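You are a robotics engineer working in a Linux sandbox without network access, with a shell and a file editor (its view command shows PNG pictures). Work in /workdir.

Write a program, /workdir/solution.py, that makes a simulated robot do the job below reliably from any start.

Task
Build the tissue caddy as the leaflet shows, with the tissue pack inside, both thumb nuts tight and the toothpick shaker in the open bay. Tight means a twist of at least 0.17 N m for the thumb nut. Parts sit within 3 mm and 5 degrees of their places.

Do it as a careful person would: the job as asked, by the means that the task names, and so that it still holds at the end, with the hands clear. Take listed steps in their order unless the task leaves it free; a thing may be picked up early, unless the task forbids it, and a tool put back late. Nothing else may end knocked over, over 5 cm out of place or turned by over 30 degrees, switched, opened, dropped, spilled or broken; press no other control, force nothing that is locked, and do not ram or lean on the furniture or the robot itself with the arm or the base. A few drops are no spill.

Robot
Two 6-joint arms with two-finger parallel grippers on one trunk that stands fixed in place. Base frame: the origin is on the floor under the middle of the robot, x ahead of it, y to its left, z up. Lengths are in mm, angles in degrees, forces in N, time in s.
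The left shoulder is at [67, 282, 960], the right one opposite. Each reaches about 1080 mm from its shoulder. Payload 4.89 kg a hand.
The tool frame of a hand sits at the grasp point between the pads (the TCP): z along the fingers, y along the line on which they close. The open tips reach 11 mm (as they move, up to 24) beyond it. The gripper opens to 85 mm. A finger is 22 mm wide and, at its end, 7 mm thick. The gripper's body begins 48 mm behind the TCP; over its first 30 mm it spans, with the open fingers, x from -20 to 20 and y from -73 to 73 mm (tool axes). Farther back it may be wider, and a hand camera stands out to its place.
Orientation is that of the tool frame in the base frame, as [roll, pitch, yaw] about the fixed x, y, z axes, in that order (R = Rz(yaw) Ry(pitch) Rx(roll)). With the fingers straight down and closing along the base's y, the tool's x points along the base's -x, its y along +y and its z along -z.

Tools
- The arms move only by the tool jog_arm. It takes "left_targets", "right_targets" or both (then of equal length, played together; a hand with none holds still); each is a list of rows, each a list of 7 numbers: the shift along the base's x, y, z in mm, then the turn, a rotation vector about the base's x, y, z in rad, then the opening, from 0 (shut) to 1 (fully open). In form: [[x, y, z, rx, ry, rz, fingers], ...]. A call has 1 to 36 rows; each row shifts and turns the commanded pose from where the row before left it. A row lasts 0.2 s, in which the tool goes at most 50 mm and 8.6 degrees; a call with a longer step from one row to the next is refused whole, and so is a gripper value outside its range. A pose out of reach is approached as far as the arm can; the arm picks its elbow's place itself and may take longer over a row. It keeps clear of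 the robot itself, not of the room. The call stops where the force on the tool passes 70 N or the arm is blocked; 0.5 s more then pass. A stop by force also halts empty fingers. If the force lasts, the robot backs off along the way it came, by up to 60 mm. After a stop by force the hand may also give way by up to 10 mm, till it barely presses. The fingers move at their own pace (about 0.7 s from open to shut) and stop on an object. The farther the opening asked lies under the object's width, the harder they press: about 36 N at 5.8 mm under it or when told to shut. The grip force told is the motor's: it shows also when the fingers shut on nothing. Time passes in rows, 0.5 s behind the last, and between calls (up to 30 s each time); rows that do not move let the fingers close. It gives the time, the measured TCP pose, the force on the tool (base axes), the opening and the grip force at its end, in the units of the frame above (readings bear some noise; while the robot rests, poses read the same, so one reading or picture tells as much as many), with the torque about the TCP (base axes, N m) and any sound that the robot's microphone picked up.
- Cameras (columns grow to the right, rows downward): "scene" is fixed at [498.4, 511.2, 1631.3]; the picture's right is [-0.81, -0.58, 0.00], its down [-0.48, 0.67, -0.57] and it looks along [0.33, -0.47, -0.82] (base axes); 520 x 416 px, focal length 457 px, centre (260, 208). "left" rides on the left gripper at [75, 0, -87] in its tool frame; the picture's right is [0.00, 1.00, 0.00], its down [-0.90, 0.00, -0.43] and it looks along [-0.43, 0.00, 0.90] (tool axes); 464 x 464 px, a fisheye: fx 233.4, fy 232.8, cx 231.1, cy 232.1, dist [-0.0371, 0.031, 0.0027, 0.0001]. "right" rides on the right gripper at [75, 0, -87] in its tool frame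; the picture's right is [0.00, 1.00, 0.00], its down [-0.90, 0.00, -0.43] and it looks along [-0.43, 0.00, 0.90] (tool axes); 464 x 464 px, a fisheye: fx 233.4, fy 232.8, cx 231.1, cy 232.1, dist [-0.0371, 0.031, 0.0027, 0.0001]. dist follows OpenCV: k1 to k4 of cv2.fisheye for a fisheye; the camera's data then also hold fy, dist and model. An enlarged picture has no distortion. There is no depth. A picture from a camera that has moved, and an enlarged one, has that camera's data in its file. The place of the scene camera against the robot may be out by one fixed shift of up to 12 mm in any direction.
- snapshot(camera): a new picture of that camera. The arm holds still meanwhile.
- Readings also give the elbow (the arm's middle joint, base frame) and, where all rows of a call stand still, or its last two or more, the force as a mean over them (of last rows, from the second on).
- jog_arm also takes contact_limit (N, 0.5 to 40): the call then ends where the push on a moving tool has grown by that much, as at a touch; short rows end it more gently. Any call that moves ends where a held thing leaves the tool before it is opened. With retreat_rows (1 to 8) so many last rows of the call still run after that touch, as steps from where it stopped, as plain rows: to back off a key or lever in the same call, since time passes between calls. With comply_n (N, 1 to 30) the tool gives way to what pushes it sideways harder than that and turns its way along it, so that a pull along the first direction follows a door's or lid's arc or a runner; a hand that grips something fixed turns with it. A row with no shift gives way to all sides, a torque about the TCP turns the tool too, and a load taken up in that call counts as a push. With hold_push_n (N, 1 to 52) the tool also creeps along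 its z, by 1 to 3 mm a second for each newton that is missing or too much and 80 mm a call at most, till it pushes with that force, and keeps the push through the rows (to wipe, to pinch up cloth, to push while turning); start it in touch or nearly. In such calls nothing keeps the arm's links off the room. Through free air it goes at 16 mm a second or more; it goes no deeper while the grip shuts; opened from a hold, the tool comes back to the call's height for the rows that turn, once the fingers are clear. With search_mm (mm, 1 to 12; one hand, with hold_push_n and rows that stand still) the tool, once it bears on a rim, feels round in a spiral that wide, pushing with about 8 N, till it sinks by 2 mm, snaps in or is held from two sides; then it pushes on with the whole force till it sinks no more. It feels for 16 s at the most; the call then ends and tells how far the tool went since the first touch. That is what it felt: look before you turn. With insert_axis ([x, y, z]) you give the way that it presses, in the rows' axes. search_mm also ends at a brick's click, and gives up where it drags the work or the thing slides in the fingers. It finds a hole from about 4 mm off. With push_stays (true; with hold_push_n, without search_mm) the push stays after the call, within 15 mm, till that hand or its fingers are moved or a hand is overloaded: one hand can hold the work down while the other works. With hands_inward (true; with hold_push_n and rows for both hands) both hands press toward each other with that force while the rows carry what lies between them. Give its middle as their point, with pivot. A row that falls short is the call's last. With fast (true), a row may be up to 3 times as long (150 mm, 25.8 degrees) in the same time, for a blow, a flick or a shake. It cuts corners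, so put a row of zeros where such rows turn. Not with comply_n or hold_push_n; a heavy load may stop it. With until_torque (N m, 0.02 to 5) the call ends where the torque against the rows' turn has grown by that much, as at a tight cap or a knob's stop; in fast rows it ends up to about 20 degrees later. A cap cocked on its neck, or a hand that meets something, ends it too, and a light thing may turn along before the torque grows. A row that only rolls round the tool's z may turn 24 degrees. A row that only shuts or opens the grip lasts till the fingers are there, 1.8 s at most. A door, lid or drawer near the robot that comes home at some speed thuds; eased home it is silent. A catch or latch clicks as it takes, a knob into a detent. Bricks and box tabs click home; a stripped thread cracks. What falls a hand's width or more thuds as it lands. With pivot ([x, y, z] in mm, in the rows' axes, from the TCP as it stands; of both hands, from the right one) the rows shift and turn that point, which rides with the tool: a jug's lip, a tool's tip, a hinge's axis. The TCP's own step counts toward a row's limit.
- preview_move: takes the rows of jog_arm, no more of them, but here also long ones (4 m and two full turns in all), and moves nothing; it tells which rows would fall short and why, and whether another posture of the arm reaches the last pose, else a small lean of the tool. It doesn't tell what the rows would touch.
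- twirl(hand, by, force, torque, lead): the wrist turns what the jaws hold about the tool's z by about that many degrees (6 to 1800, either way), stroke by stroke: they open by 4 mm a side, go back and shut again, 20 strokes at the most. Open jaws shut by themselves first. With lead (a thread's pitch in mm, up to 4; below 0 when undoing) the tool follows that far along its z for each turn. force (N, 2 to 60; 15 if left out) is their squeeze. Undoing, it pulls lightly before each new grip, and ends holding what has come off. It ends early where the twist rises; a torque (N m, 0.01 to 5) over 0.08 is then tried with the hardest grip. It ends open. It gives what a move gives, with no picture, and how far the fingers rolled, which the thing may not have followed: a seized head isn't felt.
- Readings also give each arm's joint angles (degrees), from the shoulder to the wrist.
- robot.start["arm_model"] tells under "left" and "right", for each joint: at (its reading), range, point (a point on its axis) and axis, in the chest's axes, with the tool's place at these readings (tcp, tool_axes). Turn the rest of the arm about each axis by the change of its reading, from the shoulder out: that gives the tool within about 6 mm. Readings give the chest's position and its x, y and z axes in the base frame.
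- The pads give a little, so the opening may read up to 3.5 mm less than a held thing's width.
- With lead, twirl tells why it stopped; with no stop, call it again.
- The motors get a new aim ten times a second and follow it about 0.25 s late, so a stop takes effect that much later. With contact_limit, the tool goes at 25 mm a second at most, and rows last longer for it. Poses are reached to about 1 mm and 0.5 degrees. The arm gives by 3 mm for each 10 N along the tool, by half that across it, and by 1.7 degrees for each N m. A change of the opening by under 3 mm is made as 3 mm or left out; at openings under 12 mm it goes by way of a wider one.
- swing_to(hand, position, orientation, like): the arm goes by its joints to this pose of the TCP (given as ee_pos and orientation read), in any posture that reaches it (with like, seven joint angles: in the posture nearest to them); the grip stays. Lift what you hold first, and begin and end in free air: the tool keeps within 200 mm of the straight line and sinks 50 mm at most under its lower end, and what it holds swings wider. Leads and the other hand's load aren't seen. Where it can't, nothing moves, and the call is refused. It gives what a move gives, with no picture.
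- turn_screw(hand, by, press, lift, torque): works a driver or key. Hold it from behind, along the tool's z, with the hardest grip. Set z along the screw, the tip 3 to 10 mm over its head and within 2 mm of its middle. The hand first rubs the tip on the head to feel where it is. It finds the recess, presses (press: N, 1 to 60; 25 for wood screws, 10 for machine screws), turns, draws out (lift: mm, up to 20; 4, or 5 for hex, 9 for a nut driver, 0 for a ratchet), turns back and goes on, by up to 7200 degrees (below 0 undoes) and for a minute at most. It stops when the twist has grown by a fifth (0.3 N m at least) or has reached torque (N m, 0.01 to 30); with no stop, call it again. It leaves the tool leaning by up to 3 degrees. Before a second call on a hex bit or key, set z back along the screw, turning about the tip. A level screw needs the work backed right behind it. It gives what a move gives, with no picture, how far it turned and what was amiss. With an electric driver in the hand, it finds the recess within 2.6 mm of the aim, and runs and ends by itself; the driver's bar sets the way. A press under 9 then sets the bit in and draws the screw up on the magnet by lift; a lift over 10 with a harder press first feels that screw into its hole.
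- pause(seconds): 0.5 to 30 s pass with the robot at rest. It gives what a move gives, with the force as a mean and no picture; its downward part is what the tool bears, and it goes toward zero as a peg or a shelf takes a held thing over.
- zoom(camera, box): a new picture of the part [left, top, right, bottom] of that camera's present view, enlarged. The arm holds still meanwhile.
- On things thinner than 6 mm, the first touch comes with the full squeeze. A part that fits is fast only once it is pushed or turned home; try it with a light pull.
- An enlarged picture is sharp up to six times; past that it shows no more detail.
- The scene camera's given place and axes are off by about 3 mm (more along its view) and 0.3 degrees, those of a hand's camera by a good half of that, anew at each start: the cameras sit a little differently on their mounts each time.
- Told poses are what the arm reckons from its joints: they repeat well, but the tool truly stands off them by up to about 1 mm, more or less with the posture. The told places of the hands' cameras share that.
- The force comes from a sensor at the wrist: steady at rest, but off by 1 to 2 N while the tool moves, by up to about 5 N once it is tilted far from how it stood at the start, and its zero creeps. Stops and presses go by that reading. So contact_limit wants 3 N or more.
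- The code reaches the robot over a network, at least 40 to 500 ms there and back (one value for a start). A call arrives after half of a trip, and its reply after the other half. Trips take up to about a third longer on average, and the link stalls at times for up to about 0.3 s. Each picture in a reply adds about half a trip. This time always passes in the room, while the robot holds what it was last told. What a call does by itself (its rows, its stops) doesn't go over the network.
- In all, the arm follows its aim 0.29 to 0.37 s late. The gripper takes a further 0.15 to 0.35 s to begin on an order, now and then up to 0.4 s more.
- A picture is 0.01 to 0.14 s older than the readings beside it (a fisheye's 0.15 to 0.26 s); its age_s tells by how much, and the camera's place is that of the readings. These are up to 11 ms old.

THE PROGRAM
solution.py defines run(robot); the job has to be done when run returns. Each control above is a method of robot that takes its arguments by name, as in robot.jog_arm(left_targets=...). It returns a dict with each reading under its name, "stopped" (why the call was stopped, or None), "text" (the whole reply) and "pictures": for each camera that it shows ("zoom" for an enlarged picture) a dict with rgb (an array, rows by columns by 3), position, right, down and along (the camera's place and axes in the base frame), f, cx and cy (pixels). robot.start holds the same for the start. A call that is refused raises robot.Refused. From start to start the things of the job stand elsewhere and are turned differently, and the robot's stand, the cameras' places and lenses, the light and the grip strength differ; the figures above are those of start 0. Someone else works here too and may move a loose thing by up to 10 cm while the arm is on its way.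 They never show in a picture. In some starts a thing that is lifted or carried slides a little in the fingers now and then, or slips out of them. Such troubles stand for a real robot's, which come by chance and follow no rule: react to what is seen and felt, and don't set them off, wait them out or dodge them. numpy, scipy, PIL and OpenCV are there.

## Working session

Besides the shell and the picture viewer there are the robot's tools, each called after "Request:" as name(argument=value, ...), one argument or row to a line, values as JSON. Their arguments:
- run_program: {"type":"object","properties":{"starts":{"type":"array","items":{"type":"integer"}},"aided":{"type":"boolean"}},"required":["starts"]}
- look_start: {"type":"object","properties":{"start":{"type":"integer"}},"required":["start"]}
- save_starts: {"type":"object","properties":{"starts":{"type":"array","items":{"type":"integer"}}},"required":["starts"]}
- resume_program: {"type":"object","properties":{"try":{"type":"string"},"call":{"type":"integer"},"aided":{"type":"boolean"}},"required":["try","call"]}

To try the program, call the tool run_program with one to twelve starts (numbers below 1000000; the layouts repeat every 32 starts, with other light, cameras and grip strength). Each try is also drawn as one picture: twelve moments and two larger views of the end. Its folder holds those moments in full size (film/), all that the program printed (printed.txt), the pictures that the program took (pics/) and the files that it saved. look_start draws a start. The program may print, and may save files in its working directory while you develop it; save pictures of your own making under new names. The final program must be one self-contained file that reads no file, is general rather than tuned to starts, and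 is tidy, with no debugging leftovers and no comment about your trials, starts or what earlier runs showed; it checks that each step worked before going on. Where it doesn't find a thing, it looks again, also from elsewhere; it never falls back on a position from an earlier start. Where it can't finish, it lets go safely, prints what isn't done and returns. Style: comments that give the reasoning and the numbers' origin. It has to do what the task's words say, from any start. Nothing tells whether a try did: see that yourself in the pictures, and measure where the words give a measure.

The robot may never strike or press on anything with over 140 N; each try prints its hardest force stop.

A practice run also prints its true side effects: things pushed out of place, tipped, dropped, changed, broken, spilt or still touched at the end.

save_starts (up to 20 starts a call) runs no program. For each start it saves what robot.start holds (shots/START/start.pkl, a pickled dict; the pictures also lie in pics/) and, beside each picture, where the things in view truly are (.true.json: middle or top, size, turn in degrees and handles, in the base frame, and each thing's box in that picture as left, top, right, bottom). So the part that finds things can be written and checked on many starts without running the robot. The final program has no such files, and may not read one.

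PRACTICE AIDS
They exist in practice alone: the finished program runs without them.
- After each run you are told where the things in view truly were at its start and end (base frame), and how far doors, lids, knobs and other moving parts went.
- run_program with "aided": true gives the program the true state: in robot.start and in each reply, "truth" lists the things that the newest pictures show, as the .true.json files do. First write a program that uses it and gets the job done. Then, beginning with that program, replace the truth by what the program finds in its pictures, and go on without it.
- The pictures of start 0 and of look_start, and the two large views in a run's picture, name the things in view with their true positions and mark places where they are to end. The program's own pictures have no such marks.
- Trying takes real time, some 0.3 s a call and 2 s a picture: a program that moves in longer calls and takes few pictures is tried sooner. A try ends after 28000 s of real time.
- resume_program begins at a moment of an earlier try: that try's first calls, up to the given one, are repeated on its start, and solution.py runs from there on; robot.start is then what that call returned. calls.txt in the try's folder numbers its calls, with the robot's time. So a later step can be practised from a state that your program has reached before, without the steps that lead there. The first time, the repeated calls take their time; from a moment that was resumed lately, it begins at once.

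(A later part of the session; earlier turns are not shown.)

View /workdir/tmp/a.png

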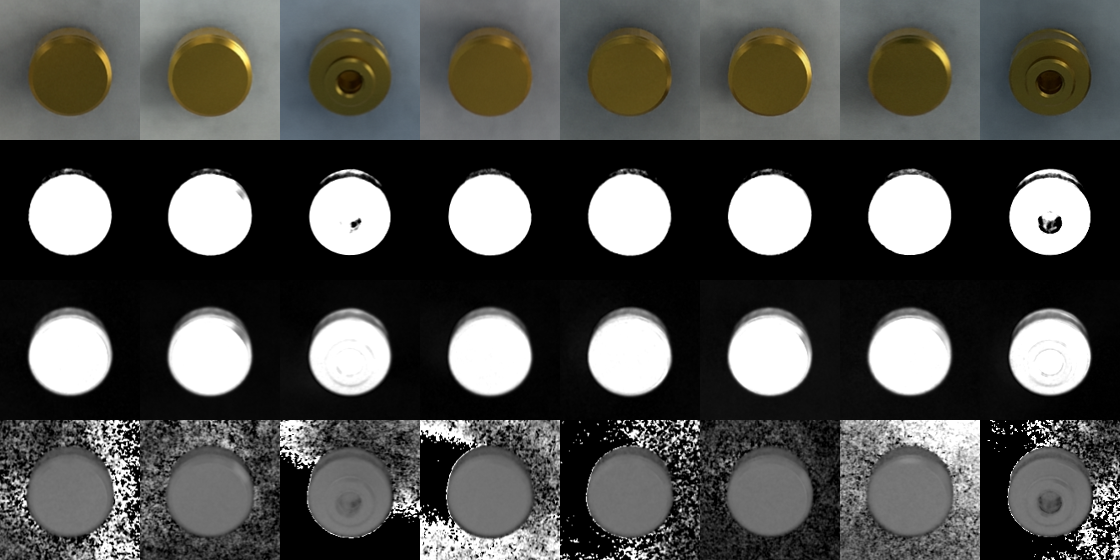

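```bash
cd /workdir && ls && wc -l src/*.py dev/* && cat mk.sh && cat src/a_geometry.py src/b_parts.py
```

```text
dev
mk.sh
mont.py
pics
runs
shots
solution.py
src
start0
tmp
   183 src/a_geometry.py
    74 src/b_parts.py
   297 src/c_vision.py
   196 src/d_arm.py
   268 src/e_bench.py
   269 src/f_handling.py
   271 src/g_build.py
     9 src/z_run.py
    14 dev/dbg.py
    16 dev/e1.py
    22 dev/e2.py
    11 dev/e3.py
    12 dev/e4.py
     6 dev/e5.py
     6 dev/ed.py
    67 dev/geo1.py
    22 dev/lab.py
    23 dev/meas.py
    40 dev/off.py
    16 dev/pics.py
    17 dev/plan.py
    15 dev/rep.py
    10 dev/slips.py
     3 dev/sum.sh
    11 dev/surv.py
    22 dev/t1.py
   115 dev/trace.py
     7 dev/v.py
    51 dev/xlib.py
  2073 total
#!/bin/sh
# mk.sh [dev|final] [replacement for z_run.py]
cd /workdir
if [ "$1" = final ]; then cat src/[a-z]_*.py > solution.py; else cat src/[a-y]_*.py ${2:-src/z_run.py} dev/trace.py > solution.py; fi
python3 -c "import solution"
"""Builds the tissue caddy that the leaflet shows."""
import dataclasses
import functools
import math
import re

import cv2
import numpy as np
from scipy.ndimage import gaussian_filter, gaussian_filter1d, map_coordinates
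from scipy.optimize import least_squares
from scipy.sparse import csr_matrix
from scipy.sparse.csgraph import dijkstra
from scipy.spatial import ConvexHull
from scipy.spatial.transform import Rotation

# --------------------------------------------------------------------------------------------
# Poses are 4 x 4 matrices; lengths are in mm and angles in degrees.
# --------------------------------------------------------------------------------------------

X, Y, Z = np.eye(3)
inv = np.linalg.inv


class Trouble(Exception):
    """A step didn't work; the text says which."""


def unit(v):
    return v / np.maximum(np.linalg.norm(v, axis=-1, keepdims=True), 1e-12)


def dots(a, b):
    return (a * b).sum(-1)


def wrap(angle):
    return (angle + 180) % 360 - 180


def shift(x=0.0, y=0.0, z=0.0):
    pose = np.eye(4)
    pose[:3, 3] = x, y, z
    return pose


def turn(vector):
    """The turn about a vector, by its length."""
    pose = np.eye(4)
    pose[:3, :3] = cv2.Rodrigues(np.radians(np.asarray(vector, float)))[0]
    return pose


def place(x, y, z, yaw=0.0):
    return shift(x, y, z) @ turn(Z * yaw)


def nudge(step):
    """The pose of six numbers: a shift and a turn vector."""
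    return shift(*step[:3]) @ turn(step[3:])


def steps_of(pose):
    """The six numbers of a pose, as nudge takes them."""
    return np.r_[pose[:3, 3], Rotation.from_matrix(pose[:3, :3]).as_rotvec(degrees=True)]


def carry(pose, points):
    return np.asarray(points, float) @ pose[:3, :3].T + pose[:3, 3]


def yaw_of(pose):
    return math.degrees(math.atan2(pose[1, 0], pose[0, 0]))


def heading(yaw):
    return turn(Z * yaw)[:3, 0]


def angle_between(a, b):
    return math.degrees(math.acos(np.clip(unit(a) @ unit(b), -1, 1)))


def distance(a, b):
    return float(np.linalg.norm(a[:3, 3] - b[:3, 3]))


DOWN = turn(Y * 180)  # fingers straight down, closing along y, the camera on the -x side


def hand_pose(position, yaw=0.0, lean=(0.0, 0.0, 0.0)):
    """Fingers down, turned by yaw and then leaned by a level turn vector."""
    return shift(*position) @ turn(lean) @ turn(Z * yaw) @ DOWN


def yaw_and_lean(pose):
    """Undoes hand_pose."""
    axis = np.cross(-Z, pose[:3, 2])
    lean = unit(axis) * angle_between(-Z, pose[:3, 2])
    return yaw_of(turn(-lean) @ pose @ DOWN), lean


class Piece:
    """A convex solid: the hull of some corners, swollen by a rounding radius."""

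    def __init__(self, corners, colour=None, radius=0.0):
        self.corners, self.colour, self.radius = np.asarray(corners, float), colour, radius
        self.hull = ConvexHull(self.corners)
        self.planes = np.unique(self.hull.equations.round(5), axis=0) - [0, 0, 0, radius]

    def edge_samples(self, pitch):
        """Points on the edges, each with the edge's direction and its two faces' normals."""
        normals, samples = self.hull.equations[:, :3], []
        for face, others in enumerate(self.hull.neighbors):
            for k, other in enumerate(others):
                if other > face and normals[face] @ normals[other] < 0.9999:
                    a, b = self.corners[np.delete(self.hull.simplices[face], k)]
                    count = max(1, round(np.linalg.norm(b - a) / pitch))
                    samples += [(a + (b - a) * (i + 0.5) / count, unit(b - a),
                                 normals[face], normals[other]) for i in range(count)]
        return np.array(samples)

    def entry(self, origin, rays):
        """At which multiple of each ray the solid begins; inf for rays that miss it."""
        slope = rays @ self.planes[:, :3].T
        slope[np.abs(slope) < 1e-9] = 1e-9
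        at = -(self.planes[:, :3] @ origin + self.planes[:, 3]) / slope
        first = np.where(slope < 0, at, -np.inf).max(-1)
        last = np.where(slope > 0, at, np.inf).min(-1)
        return np.where((first < last) & (last > 0), first, np.inf)

    def gap(self, points):
        """A lower bound on the points' distances from the solid; below 0 inside it."""
        return (points @ self.planes[:, :3].T + self.planes[:, 3]).max(-1)


def block(xs, ys, zs, colour=None, radius=0.0):
    spans = [(min(span) + radius, max(span) - radius) for span in (xs, ys, zs)]
    return Piece([(x, y, z) for x in spans[0] for y in spans[1] for z in spans[2]], colour, radius)


def lathe(profile, colour=None, at=(0.0, 0.0), sides=24):
    """A round solid about an upright axis, from (radius, height) pairs."""
    angles = np.arange(sides) * 2 * np.pi / sides
    return Piece([(at[0] + r * math.cos(a), at[1] + r * math.sin(a), z)
                  for r, z in profile for a in angles], colour)


class Shape:
    """A thing made of convex pieces, with samples on the edges of those that have a colour."""

    def __init__(self, pieces, pitch=4.0):
        self.pieces = pieces
        self.corners = np.concatenate([piece.corners for piece in pieces])
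        self.skin = np.concatenate([self.corners] + [piece.edge_samples(9)[:, 0] for piece in pieces])
        self.middle = (self.corners.min(0) + self.corners.max(0)) / 2
        self.size = np.linalg.norm(np.ptp(self.corners, axis=0))
        sampled = {k: piece.edge_samples(pitch) for k, piece in enumerate(pieces) if piece.colour}
        if sampled:
            self.colour = pieces[min(sampled)].colour
            self.edges = np.concatenate(list(sampled.values()))
            self.owners = np.concatenate([[k] * len(edges) for k, edges in sampled.items()])
            self.radii = np.array([pieces[k].radius for k in self.owners])

    def entries(self, pose, origin, rays):
        origin, rays = carry(inv(pose), origin), rays @ pose[:3, :3]
        return np.array([piece.entry(origin, rays) for piece in self.pieces])

    def gap(self, pose, points):
        points = carry(inv(pose), points)
        return np.min([piece.gap(points) for piece in self.pieces], axis=0)


def clearance(shape, pose, others, enough=30.0):
    """The least gap between a shape and the others, given as (shape, pose); enough at the most."""
    points, least = carry(pose, shape.skin), enough
    low, high = points.min(0) - enough, points.max(0) + enough
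    for other, at in others:
        theirs = carry(at, other.skin)
        if (theirs.max(0) > low).all() and (theirs.min(0) < high).all():
            least = min(least, other.gap(at, points).min(), shape.gap(pose, theirs).min())
    return least


# --------------------------------------------------------------------------------------------
# The kit and the gripper, as measured in close pictures and by touch. Each shape has its origin
# in the middle of its underside and x along its length.
# --------------------------------------------------------------------------------------------

TABLE = 740.0
FLOOR, RIM, STUD_TIP = 16.0, 78.0, 95.0  # the frame's base, posts and studs end at these heights
POST_XS, POST_Y = (-105.0, 45.0, 105.0), 40.0
STUDS = ((-105.0, -40.0), (45.0, 40.0))
PANEL_HEIGHT, PANEL_LENGTHS = 61.5, {"cross": 71.0, "long": 141.0, "short": 51.0}
PANEL_SEATS = {"cross": [place(x, 0, FLOOR, 90) for x in POST_XS],
               "long": [place(-30, y, FLOOR) for y in (-POST_Y, POST_Y)],
               "short": [place(75, y, FLOOR) for y in (-POST_Y, POST_Y)]}
PACK_SEAT, LID_SEAT, SHAKER_SEAT = shift(-30, 0, FLOOR), shift(-30, 0, RIM), shift(75, 0, FLOOR)
RACK_FLOOR, RACK_PITCH = 8.0, 32.0
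LID_THICKNESS, LID_REST = 8.0, 12.0
PACK_HEIGHT, NUT_HEIGHT, SHAKER_HEIGHT = 50.0, 15.0, 86.0

FRAME = Shape(
    [block((-119, 119), (-54, 54), (2, FLOOR), "walnut", 1.5)]  # it stands on low feet
    + [block((x - 8, x + 8), (y - 8, y + 8), (FLOOR - 1, RIM), "walnut", 0.6)
       for x in POST_XS for y in (-POST_Y, POST_Y)]
    + [lathe([(3, RIM), (3, STUD_TIP - 2), (2.2, STUD_TIP)], None, at, 8) for at in STUDS])
PANELS = {kind: Shape([block((-length / 2, length / 2), (-2.5, 2.5), (0, PANEL_HEIGHT), "pine", 0.6)], 2.5)
          for kind, length in PANEL_LENGTHS.items()}
RACK_SLOTS = [shift(0, RACK_PITCH * k, RACK_FLOOR) for k in range(-3, 4)]
RACK = Shape([block((-45, 45), (-112, 112), (0, RACK_FLOOR), "black"),
              block((-20, 20), (-112, 112), (0, 26), "black")])
# Whichever panel stands in a slot, it hides at least as much of the rack as a short one does.
FULL_RACK = Shape(RACK.pieces + [Piece(carry(slot, PANELS["short"].corners)) for slot in RACK_SLOTS])
LID = Shape([block((-83, 83), (14, 50), (0, LID_THICKNESS), "walnut"),
             block((-83, 83), (-50, -14), (0, LID_THICKNESS), "walnut"),
             block((-83, -46), (-50, 50), (0, LID_THICKNESS), "walnut"),
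             block((46, 83), (-50, 50), (0, LID_THICKNESS), "walnut")])
CLOSED_FRAME = Shape(FRAME.pieces + [Piece(carry(LID_SEAT, piece.corners), "walnut") for piece in LID.pieces])
PACK = Shape([block((-61, 61), (-28, 28), (0, PACK_HEIGHT), "blue", 4.0)])
# A nut's side mirrors its surroundings; only the top keeps the colour of brass.
NUT = Shape([lathe([(11.5, 13), (11.5, 14), (10.3, NUT_HEIGHT)], "brass", sides=40),
             lathe([(10.5, 3), (11.3, 4), (11.3, 13)], sides=16), lathe([(7, 0), (7, 4)], sides=8)])
# Between the pads the top's chamfer mirrors them, and the flat face is all that shows.
NUT_FACE = Shape([lathe([(10.3, 14.5), (10.3, NUT_HEIGHT)], "brass", sides=40), lathe([(9, 3), (9, 14)], sides=12)])
CAP_PROFILE = [(20, 68), (20, 83), (17, SHAKER_HEIGHT)]
SHAKER = Shape([lathe([(16, 0), (19, 3), (19, 68)], "green"), lathe(CAP_PROFILE)], 3.0)
SHAKER_CAP = Shape([lathe(CAP_PROFILE, "white")], 3.0)  # all that shows of it in the dark bay
LID_STAND = Shape([block((side * 42, side * 65), (-29, 29), (0, LID_REST)) for side in (-1, 1)])
STUD = Shape([lathe([(3, 0), (3, 7), (2.2, 9)], "brass", sides=16)], 1.5)  # the part above the lid
# An A3 sheet that leans back by 26 degrees, from the middle of its foot, with the room behind it.
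LEAFLET = Shape([Piece([(x, y, z) for y in (-215, 215) for x, z in ((-8, 0), (122, 270), (200, 0))])])

CAMERA_ON_HAND = shift(75, 0, -87) @ turn(Y * -25.5) @ turn(Z * 90)  # right, down, along


def tip_reach(width):
    """How far the fingertips lie beyond the TCP: 11 mm open and 24 mm shut, on an arc between."""
    return 24.2 - 13.2 * (max(width - 8, 0) / 77) ** 2


def gripper(width, camera=True):
    """The hand in its tool frame, a little oversize."""
    return gripper_shape(round(width), camera)


@functools.cache
def gripper_shape(width, camera):
    tip, half = tip_reach(width), width / 2
    pieces = [block((-38, 38), (-45, 45), (-300, -60)), block((-20, 20), (-40, 40), (-60, -48))]
    for side in (-1, 1):  # a pad, and the links behind it
        pieces.append(block((-11, 11), (side * half, side * (half + 7.5)), (tip - 38, tip)))
        pieces.append(Piece([(sx * x, side * y, z) for sx in (-1, 1) for x, y, z in (
            (9, half + 7, tip - 16), (9, half + 13, tip - 20), (14, half + 20, tip - 42),
            (20, half + 3, tip - 44), (14, half + 33, tip - 58), (14, 70, -78), (20, 5, -78))]))
    return Shape(pieces + [block((38, 100), (-24, 24), (-135, -78))] * camera)
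```

```bash
cd /workdir && cat src/c_vision.py
```

```text
# --------------------------------------------------------------------------------------------
# Seeing: colours, and outlines of known shapes
# --------------------------------------------------------------------------------------------

# Each colour's first and last hue (the angle of log red/green against log green/blue, with the
# table as white) and its least strength. The limits lie midway between the measured colours.
HUES = {"walnut": (15, 53, 0.10), "pine": (53, 70, 0.17), "brass": (68, 105, 0.45),
        "green": (112, 168, 0.12), "blue": (195, 250, 0.06)}


def ramp(value, start, end):
    return np.clip((value - start) / (end - start), 0, 1)


def log_colour(rgb):
    return np.log(rgb.astype(np.float32) + 4)


class Picture:
    """An undistorted picture with its camera's pose and the solids that may hide things in it."""

    def __init__(self, data, white, mount=np.eye(4), blockers=()):
        self.rgb, self.f = data["rgb"], data["f"]
        self.centre = np.array([data["cx"], data["cy"]]) - 0.5  # told from the pixels' corner
        self.size = np.array(self.rgb.shape[1::-1])
        self.told = shift(*data["position"])
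        axes = np.column_stack([data["right"], data["down"], data["along"]])
        self.told[:3, :3] = Rotation.from_matrix(axes).as_matrix()
        self.pose = self.told @ mount
        self.blockers = list(blockers)
        # Dividing by the table's colour takes out the camera's cast and the light's strength.
        self.logs = log_colour(cv2.GaussianBlur(self.rgb.astype(np.float32), (0, 0), 0.7)) - white
        self.masks = {}

    @property
    def eye(self):
        return self.pose[:3, 3]

    def pixels(self, points):
        local = (points - self.eye) @ self.pose[:3, :3]
        return self.centre + self.f * local[..., :2] / np.maximum(local[..., 2:], 1.0)

    def rays(self, pixels):
        flat = (np.asarray(pixels, float) - self.centre) / self.f
        return np.concatenate([flat, np.ones_like(flat[..., :1])], -1) @ self.pose[:3, :3].T

    def on_level(self, pixels, height):
        rays = self.rays(pixels)
        return self.eye + rays * (height - self.eye[2]) / rays[..., 2:]

    def holds(self, pixels, margin=1):
        return ((pixels >= margin) & (pixels <= self.size - 1 - margin)).all(-1)

    def mask(self, colour):
        """How well each pixel fits a part's colour, from 0 to 1."""
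        if colour not in self.masks:
            red, green, blue = np.moveaxis(self.logs, -1, 0)
            strength = np.hypot(red - green, green - blue)
            if colour == "black":
                fit = ramp(green, -0.8, -1.2) * ramp(strength, 0.36, 0.24)
            elif colour == "white":
                fit = ramp(green, -1.0, -0.7) * ramp(strength, 0.16, 0.10)
            else:
                first, last, weakest = HUES[colour]
                hue = np.degrees(np.arctan2(green - blue, red - green)) % 360
                if colour == "blue":  # shadows are faintly blue too, but they aren't bright
                    weakest = weakest + 0.12 * ramp(green, -0.05, -0.3)
                fit = ramp(hue, first - 3, first + 3) * ramp(hue, last + 3, last - 3)
                fit *= ramp(strength, 0.7 * weakest, 1.3 * weakest) * ramp(green, -2.6, -2.2)
            self.masks[colour] = fit.astype(np.float32)
        return self.masks[colour]

    def read(self, image, pixels):
        return map_coordinates(image, [pixels[..., 1], pixels[..., 0]], order=1, mode="nearest")

    def hidden(self, points, others=()):
        """Which points lie behind a hand or one of the other things, given as (shape, pose)."""
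        rays, hit = points - self.eye, np.zeros(points.shape[:-1], bool)
        for shape, pose in self.blockers + list(others):
            hit |= shape.entries(pose, self.eye, rays).min(0) < 1
        return hit

    def outline(self, shape, pose, others, width):
        """The shape's outline where it is in clear view for width pixels on both sides.

        Gives the points (in the shape's frame), their pixels and their outward normals."""
        eye = carry(inv(pose), self.eye)
        points, along, face_a, face_b = np.moveaxis(shape.edges, 1, 0)
        rays = points - eye
        keep = (dots(rays, face_a) < 0) != (dots(rays, face_b) < 0)
        out = unit(np.cross(rays[keep], along[keep]))
        out *= np.sign(dots(out, (face_a + face_b)[keep]))[:, None]
        points = points[keep] + out * shape.radii[keep, None]
        pixel = np.linalg.norm(points - eye, axis=1, keepdims=True) / self.f
        world, world_out = carry(pose, points), out @ pose[:3, :3].T * pixel
        pixels = self.pixels(world)
        tangent = unit(self.pixels(carry(pose, points + along[keep] * 0.1)) - pixels)
        normals = tangent[:, ::-1] * [1, -1]
        normals *= np.sign(dots(normals, self.pixels(world + world_out) - pixels))[:, None]
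        good = self.holds(pixels, width + 2) & ((world - self.eye) @ self.pose[:3, 2] > 20)
        for step in (-width, 1, width):
            beside = world + world_out * step
            good &= ~self.hidden(beside, others)
            if step > 0:
                entries = shape.entries(pose, self.eye, beside - self.eye)
                entries[shape.owners[keep], np.arange(len(beside))] = np.inf  # no piece hides itself
                good &= np.isinf(entries).all(0)
        return points[good], pixels[good], normals[good]

    def match_edges(self, shape, pose, others, width):
        """Finds the true edge within width pixels of each outline point.

        Gives the points that have one, the edge's pixels and normals, and the number tried."""
        points, pixels, normals = self.outline(shape, pose, others, min(width, 5))
        if not len(points):
            return points, pixels, normals, 0
        offsets = np.arange(-width - 3, width + 3.1, 0.5)
        lines = pixels[:, None] + offsets[:, None] * normals[:, None]
        sideways = normals[:, None, ::-1] * [1, -1]
        # The colour mask tells which edge is the part's own: its colour inside, none outside.
        fit = sum(self.read(self.mask(shape.colour), lines + k * sideways) for k in (-1, 0, 1)) / 3
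        drop = np.zeros_like(fit)
        drop[:, 6:-6] = (fit[:, :-12] + fit[:, 2:-10] - fit[:, 10:-2] - fit[:, 12:]) / 2
        # The plain picture's steepest step there tells where it is to a fraction of a pixel.
        slope = np.linalg.norm([
            gaussian_filter1d(sum(self.read(plane, lines + k * sideways) for k in (-1, 0, 1)), 1.6, order=1)
            for plane in np.moveaxis(self.rgb.astype(np.float32), -1, 0)], axis=0)
        peaks = (slope >= np.roll(slope, 1, 1)) & (slope >= np.roll(slope, -1, 1)) & (drop > 0.45)
        merit = peaks * drop * np.sqrt(slope) * (1 - 0.5 * np.abs(offsets) / width)
        rows, best = np.arange(len(points)), merit.argmax(1).clip(1, len(offsets) - 2)
        before, top, after = (slope[rows, best + k] for k in (-1, 0, 1))
        found = offsets[best] + 0.25 * (before - after) / np.minimum(before - 2 * top + after, -1e-6)
        good = merit[rows, best] > 0
        return points[good], (pixels + found[:, None] * normals)[good], normals[good], len(points)


# How loose each of a pose's six numbers is: at rest on the table, on a known level, and fallen.
ON_TABLE, ON_LEVEL, ANY_WAY = (30, 30, 0.7, 0.1, 0.1, 30), (10, 10, 0.05, 0.02, 0.02, 5), (30, 30, 10, 15, 15, 30)


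class Fit:
    """A shape to be fitted: a guess of its pose and how loose that is, along and about some axes.

    Once fitted it has a pose, and the count and share of its outline points on true edges."""

    def __init__(self, shape, guess, loose=ON_TABLE, axes=None):
        self.shape, self.pose, self.loose = shape, guess, np.asarray(loose, float)
        self.axes = shift(*guess[:3, 3]) if axes is None else axes
        self.local = inv(self.axes) @ guess
        self.count, self.share = 0, 0.0

    def posed(self, step):
        return self.axes @ nudge(step) @ self.local


def fit_outlines(fits, pictures, others=(), widths=(14, 7, 3, 2), shaky=(), shake=(1,) * 6):
    """Moves shapes till their outlines lie on the pictures' edges, searching ever more narrowly.

    The pictures in shaky share an error in their camera's pose, as loose as shake. It is fitted
    along with the shapes and returned."""
    loose = np.concatenate([fit.loose for fit in fits] + [shake])
    steps, cameras = np.zeros(len(loose)), {picture: picture.pose for picture in shaky}
    for width in widths:
        matches = [[picture.match_edges(fit.shape, fit.pose, list(others) + [
            (other.shape, other.pose) for other in fits if other is not fit], width)
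            for picture in pictures] for fit in fits]

        def misses(steps):
            correction, found = nudge(steps[-6:]), []
            for picture in shaky:
                picture.pose = cameras[picture] @ correction
            for fit, step, matched in zip(fits, steps.reshape(-1, 6), matches):
                fit.pose = fit.posed(step)
                found.append(np.concatenate([dots(picture.pixels(carry(fit.pose, points)) - pixels, normals)
                                             for picture, (points, pixels, normals, _) in zip(pictures, matched)]))
            return found

        def weighed(steps):
            # Far misses are other things' edges and count little. Neighbouring points share
            # their errors, so the guess is weighed as if a point were good to one pixel only.
            scale, miss = 0.2 + width / 6, np.concatenate(misses(steps))
            return np.r_[np.sign(miss) * scale * np.sqrt(np.log1p((miss / scale) ** 2)), steps / loose]

        steps = least_squares(weighed, steps, x_scale=np.minimum(loose, 1), max_nfev=20).x
        for fit, miss, matched in zip(fits, misses(steps), matches):
            fit.count = int((np.abs(miss) < 1.3).sum())
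            fit.share = fit.count / max(sum(match[3] for match in matched), 1)
    return nudge(steps[-6:])


def best_fit(shape, guesses, loose, pictures, others, widths, axes=None):
    """Fits a shape from each of several guesses, and gives the fit that explains the most edges."""
    fits = [Fit(shape, guess, loose, axes) for guess in guesses]
    for fit in fits:
        fit_outlines([fit], pictures, others, widths)
    return max(fits, key=lambda fit: fit.count * fit.share)


def table_grid(xs, ys, level, cell):
    return np.stack(np.meshgrid(np.arange(*xs, cell), np.arange(*ys, cell), [level], indexing="ij"), -1)[:, :, 0]


def candidates(shape, rest, yaws, picture, others, area):
    """Where a picture shows something of a shape's colour and silhouette: (score, pose) pairs.

    rest is the shape's pose when it rests at x = y = 0; area gives the spans of x and y to search."""
    corners = carry(rest, np.concatenate([piece.corners for piece in shape.pieces if piece.colour]))
    size, level = np.linalg.norm(np.ptp(corners, axis=0)), corners[:, 2].min() + 0.3 * np.ptp(corners[:, 2])
    cell = max(2.0, size / 55)
    grid = table_grid(*area, level, cell)
    pixels = picture.pixels(grid)
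    flat = (picture.read(picture.mask(shape.colour), pixels) * picture.holds(pixels)).astype(np.float32)
    spots = flat > 0.1
    flat[spots] *= ~picture.hidden(grid[spots], others)
    _, _, boxes, middles = cv2.connectedComponentsWithStats((flat > 0.5).astype(np.uint8))
    half, found = int(size / cell), []
    padded = cv2.copyMakeBorder(flat, *[half] * 4, cv2.BORDER_CONSTANT)
    for (left, top, width, height, cells), middle in zip(boxes[1:], middles[1:]):
        if cells * cell ** 2 < 0.015 * size ** 2:
            continue
        # Perspective leans a silhouette, so it is drawn for the place of this very patch.
        here = grid[round(middle[1]), round(middle[0]), :2]
        window = padded[top:top + height + 2 * half, left:left + width + 2 * half]
        scored = []
        for yaw in yaws:
            kernel = np.zeros((2 * half + 1,) * 2, np.uint8)
            for piece in sorted(shape.pieces, key=lambda piece: not piece.colour):
                seen = picture.on_level(picture.pixels(carry(place(*here, 0, yaw) @ rest, piece.corners)), level)
                polygon = cv2.convexHull(np.int32(((seen[:, :2] - here)[:, ::-1] / cell + half) * 8))
                cv2.fillConvexPoly(kernel, polygon, 1 if piece.colour else 2, shift=3)
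            inside, around = kernel == 1, (cv2.dilate(kernel, np.ones((7, 7))) > 0) & (kernel == 0)
            weights = (inside / max(inside.sum(), 1) - around / around.sum()).astype(np.float32)
            _, score, _, (column, row) = cv2.minMaxLoc(cv2.matchTemplate(window, weights, cv2.TM_CCORR))
            scored.append((score, place(*grid[top + row, left + column, :2], 0, yaw) @ rest))
        # The best of each half turn goes on: a frame looks much the same from either end.
        for part in (scored[:30], scored[30:]):
            found += sorted(part, key=lambda pair: -pair[0])[:1]
    return found


def locate(shape, rests, yaws, pictures, others, area):
    """Every place where the pictures show the shape, as Fits, the most convincing first."""
    guesses = [guess for rest in rests for picture in pictures
               for guess in candidates(shape, rest, yaws, picture, others, area) if guess[0] > 0.25]
    fits = []
    for score, guess in sorted(guesses, key=lambda pair: -pair[0])[:6]:
        fit = Fit(shape, guess)
        fit_outlines([fit], pictures, others, (8, 4, 2))
        fit.score = score
        if fit.share > 0.4 and fit.count >= 10:
            fits.append(fit)
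    return sorted(fits, key=lambda fit: -fit.share - fit.score)


def table_white(data):
    """The table's colour in a picture from above: most of the work area is bare."""
    picture = Picture(data, 0.0)
    pixels = picture.pixels(table_grid((680, 960), (-450, 450), TABLE, 8))
    pixels = pixels[picture.holds(pixels)].astype(int)
    return np.median(picture.logs[pixels[:, 1], pixels[:, 0]], axis=0)


def table_edge(pictures):
    """The x at which the dark floor gives way to the bright table."""
    grid = table_grid((520, 720), (-400, 400), TABLE, 2)
    rises = []
    for picture in pictures:
        pixels = picture.pixels(grid)
        rise = gaussian_filter1d(picture.read(picture.logs[..., 1], pixels), 1.5, axis=0, order=1)
        rises.append(np.clip(rise, 0, 0.05) * picture.holds(pixels))
    return float(grid[sum(rises).sum(1).argmax(), 0, 0])


def find_leaflet(pictures, others):
    """The leaflet's pose, or None: it shows as a wide patch that is warmer than the table."""
    cell, half = 4.0, 62
    grid = table_grid((920, 1240), (-640, 640), TABLE, cell)
    votes = np.zeros(grid.shape[:2], np.float32)
    for picture in pictures:
        pixels = picture.pixels(grid)
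        warmth = picture.read(gaussian_filter(picture.logs[..., 0] - picture.logs[..., 2], 1), pixels)
        # The paper is 0.11 warmer; in shadow the table is colder and in full light a little warmer.
        votes += (2 * ramp(warmth, 0.04, 0.09) - 1) * (picture.holds(pixels) & ~picture.hidden(grid, others))
    votes = cv2.copyMakeBorder(votes.clip(-1, 1), half, half, 0, 0, cv2.BORDER_CONSTANT)
    around = table_grid((-half, half + 1), (-half, half + 1), 0, 1) * cell
    best, pose = 0.9, None
    for yaw in np.arange(-24, 24.1, 1.5):
        back, along, _ = np.moveaxis(carry(place(0, 0, 0, -yaw), around), -1, 0)
        sheet = (back > 0) & (back < 50) & (np.abs(along) < 210)
        bare = (back > -24) & (back < 50) & (np.abs(along) < 235) & ~sheet
        scores = cv2.matchTemplate(votes, np.float32(sheet / sheet.sum() - bare / bare.sum()), cv2.TM_CCORR)
        _, score, _, (column, row) = cv2.minMaxLoc(scores)
        if score > best:
            best, pose = score, place(*grid[row, column + half], yaw)
    return pose
```

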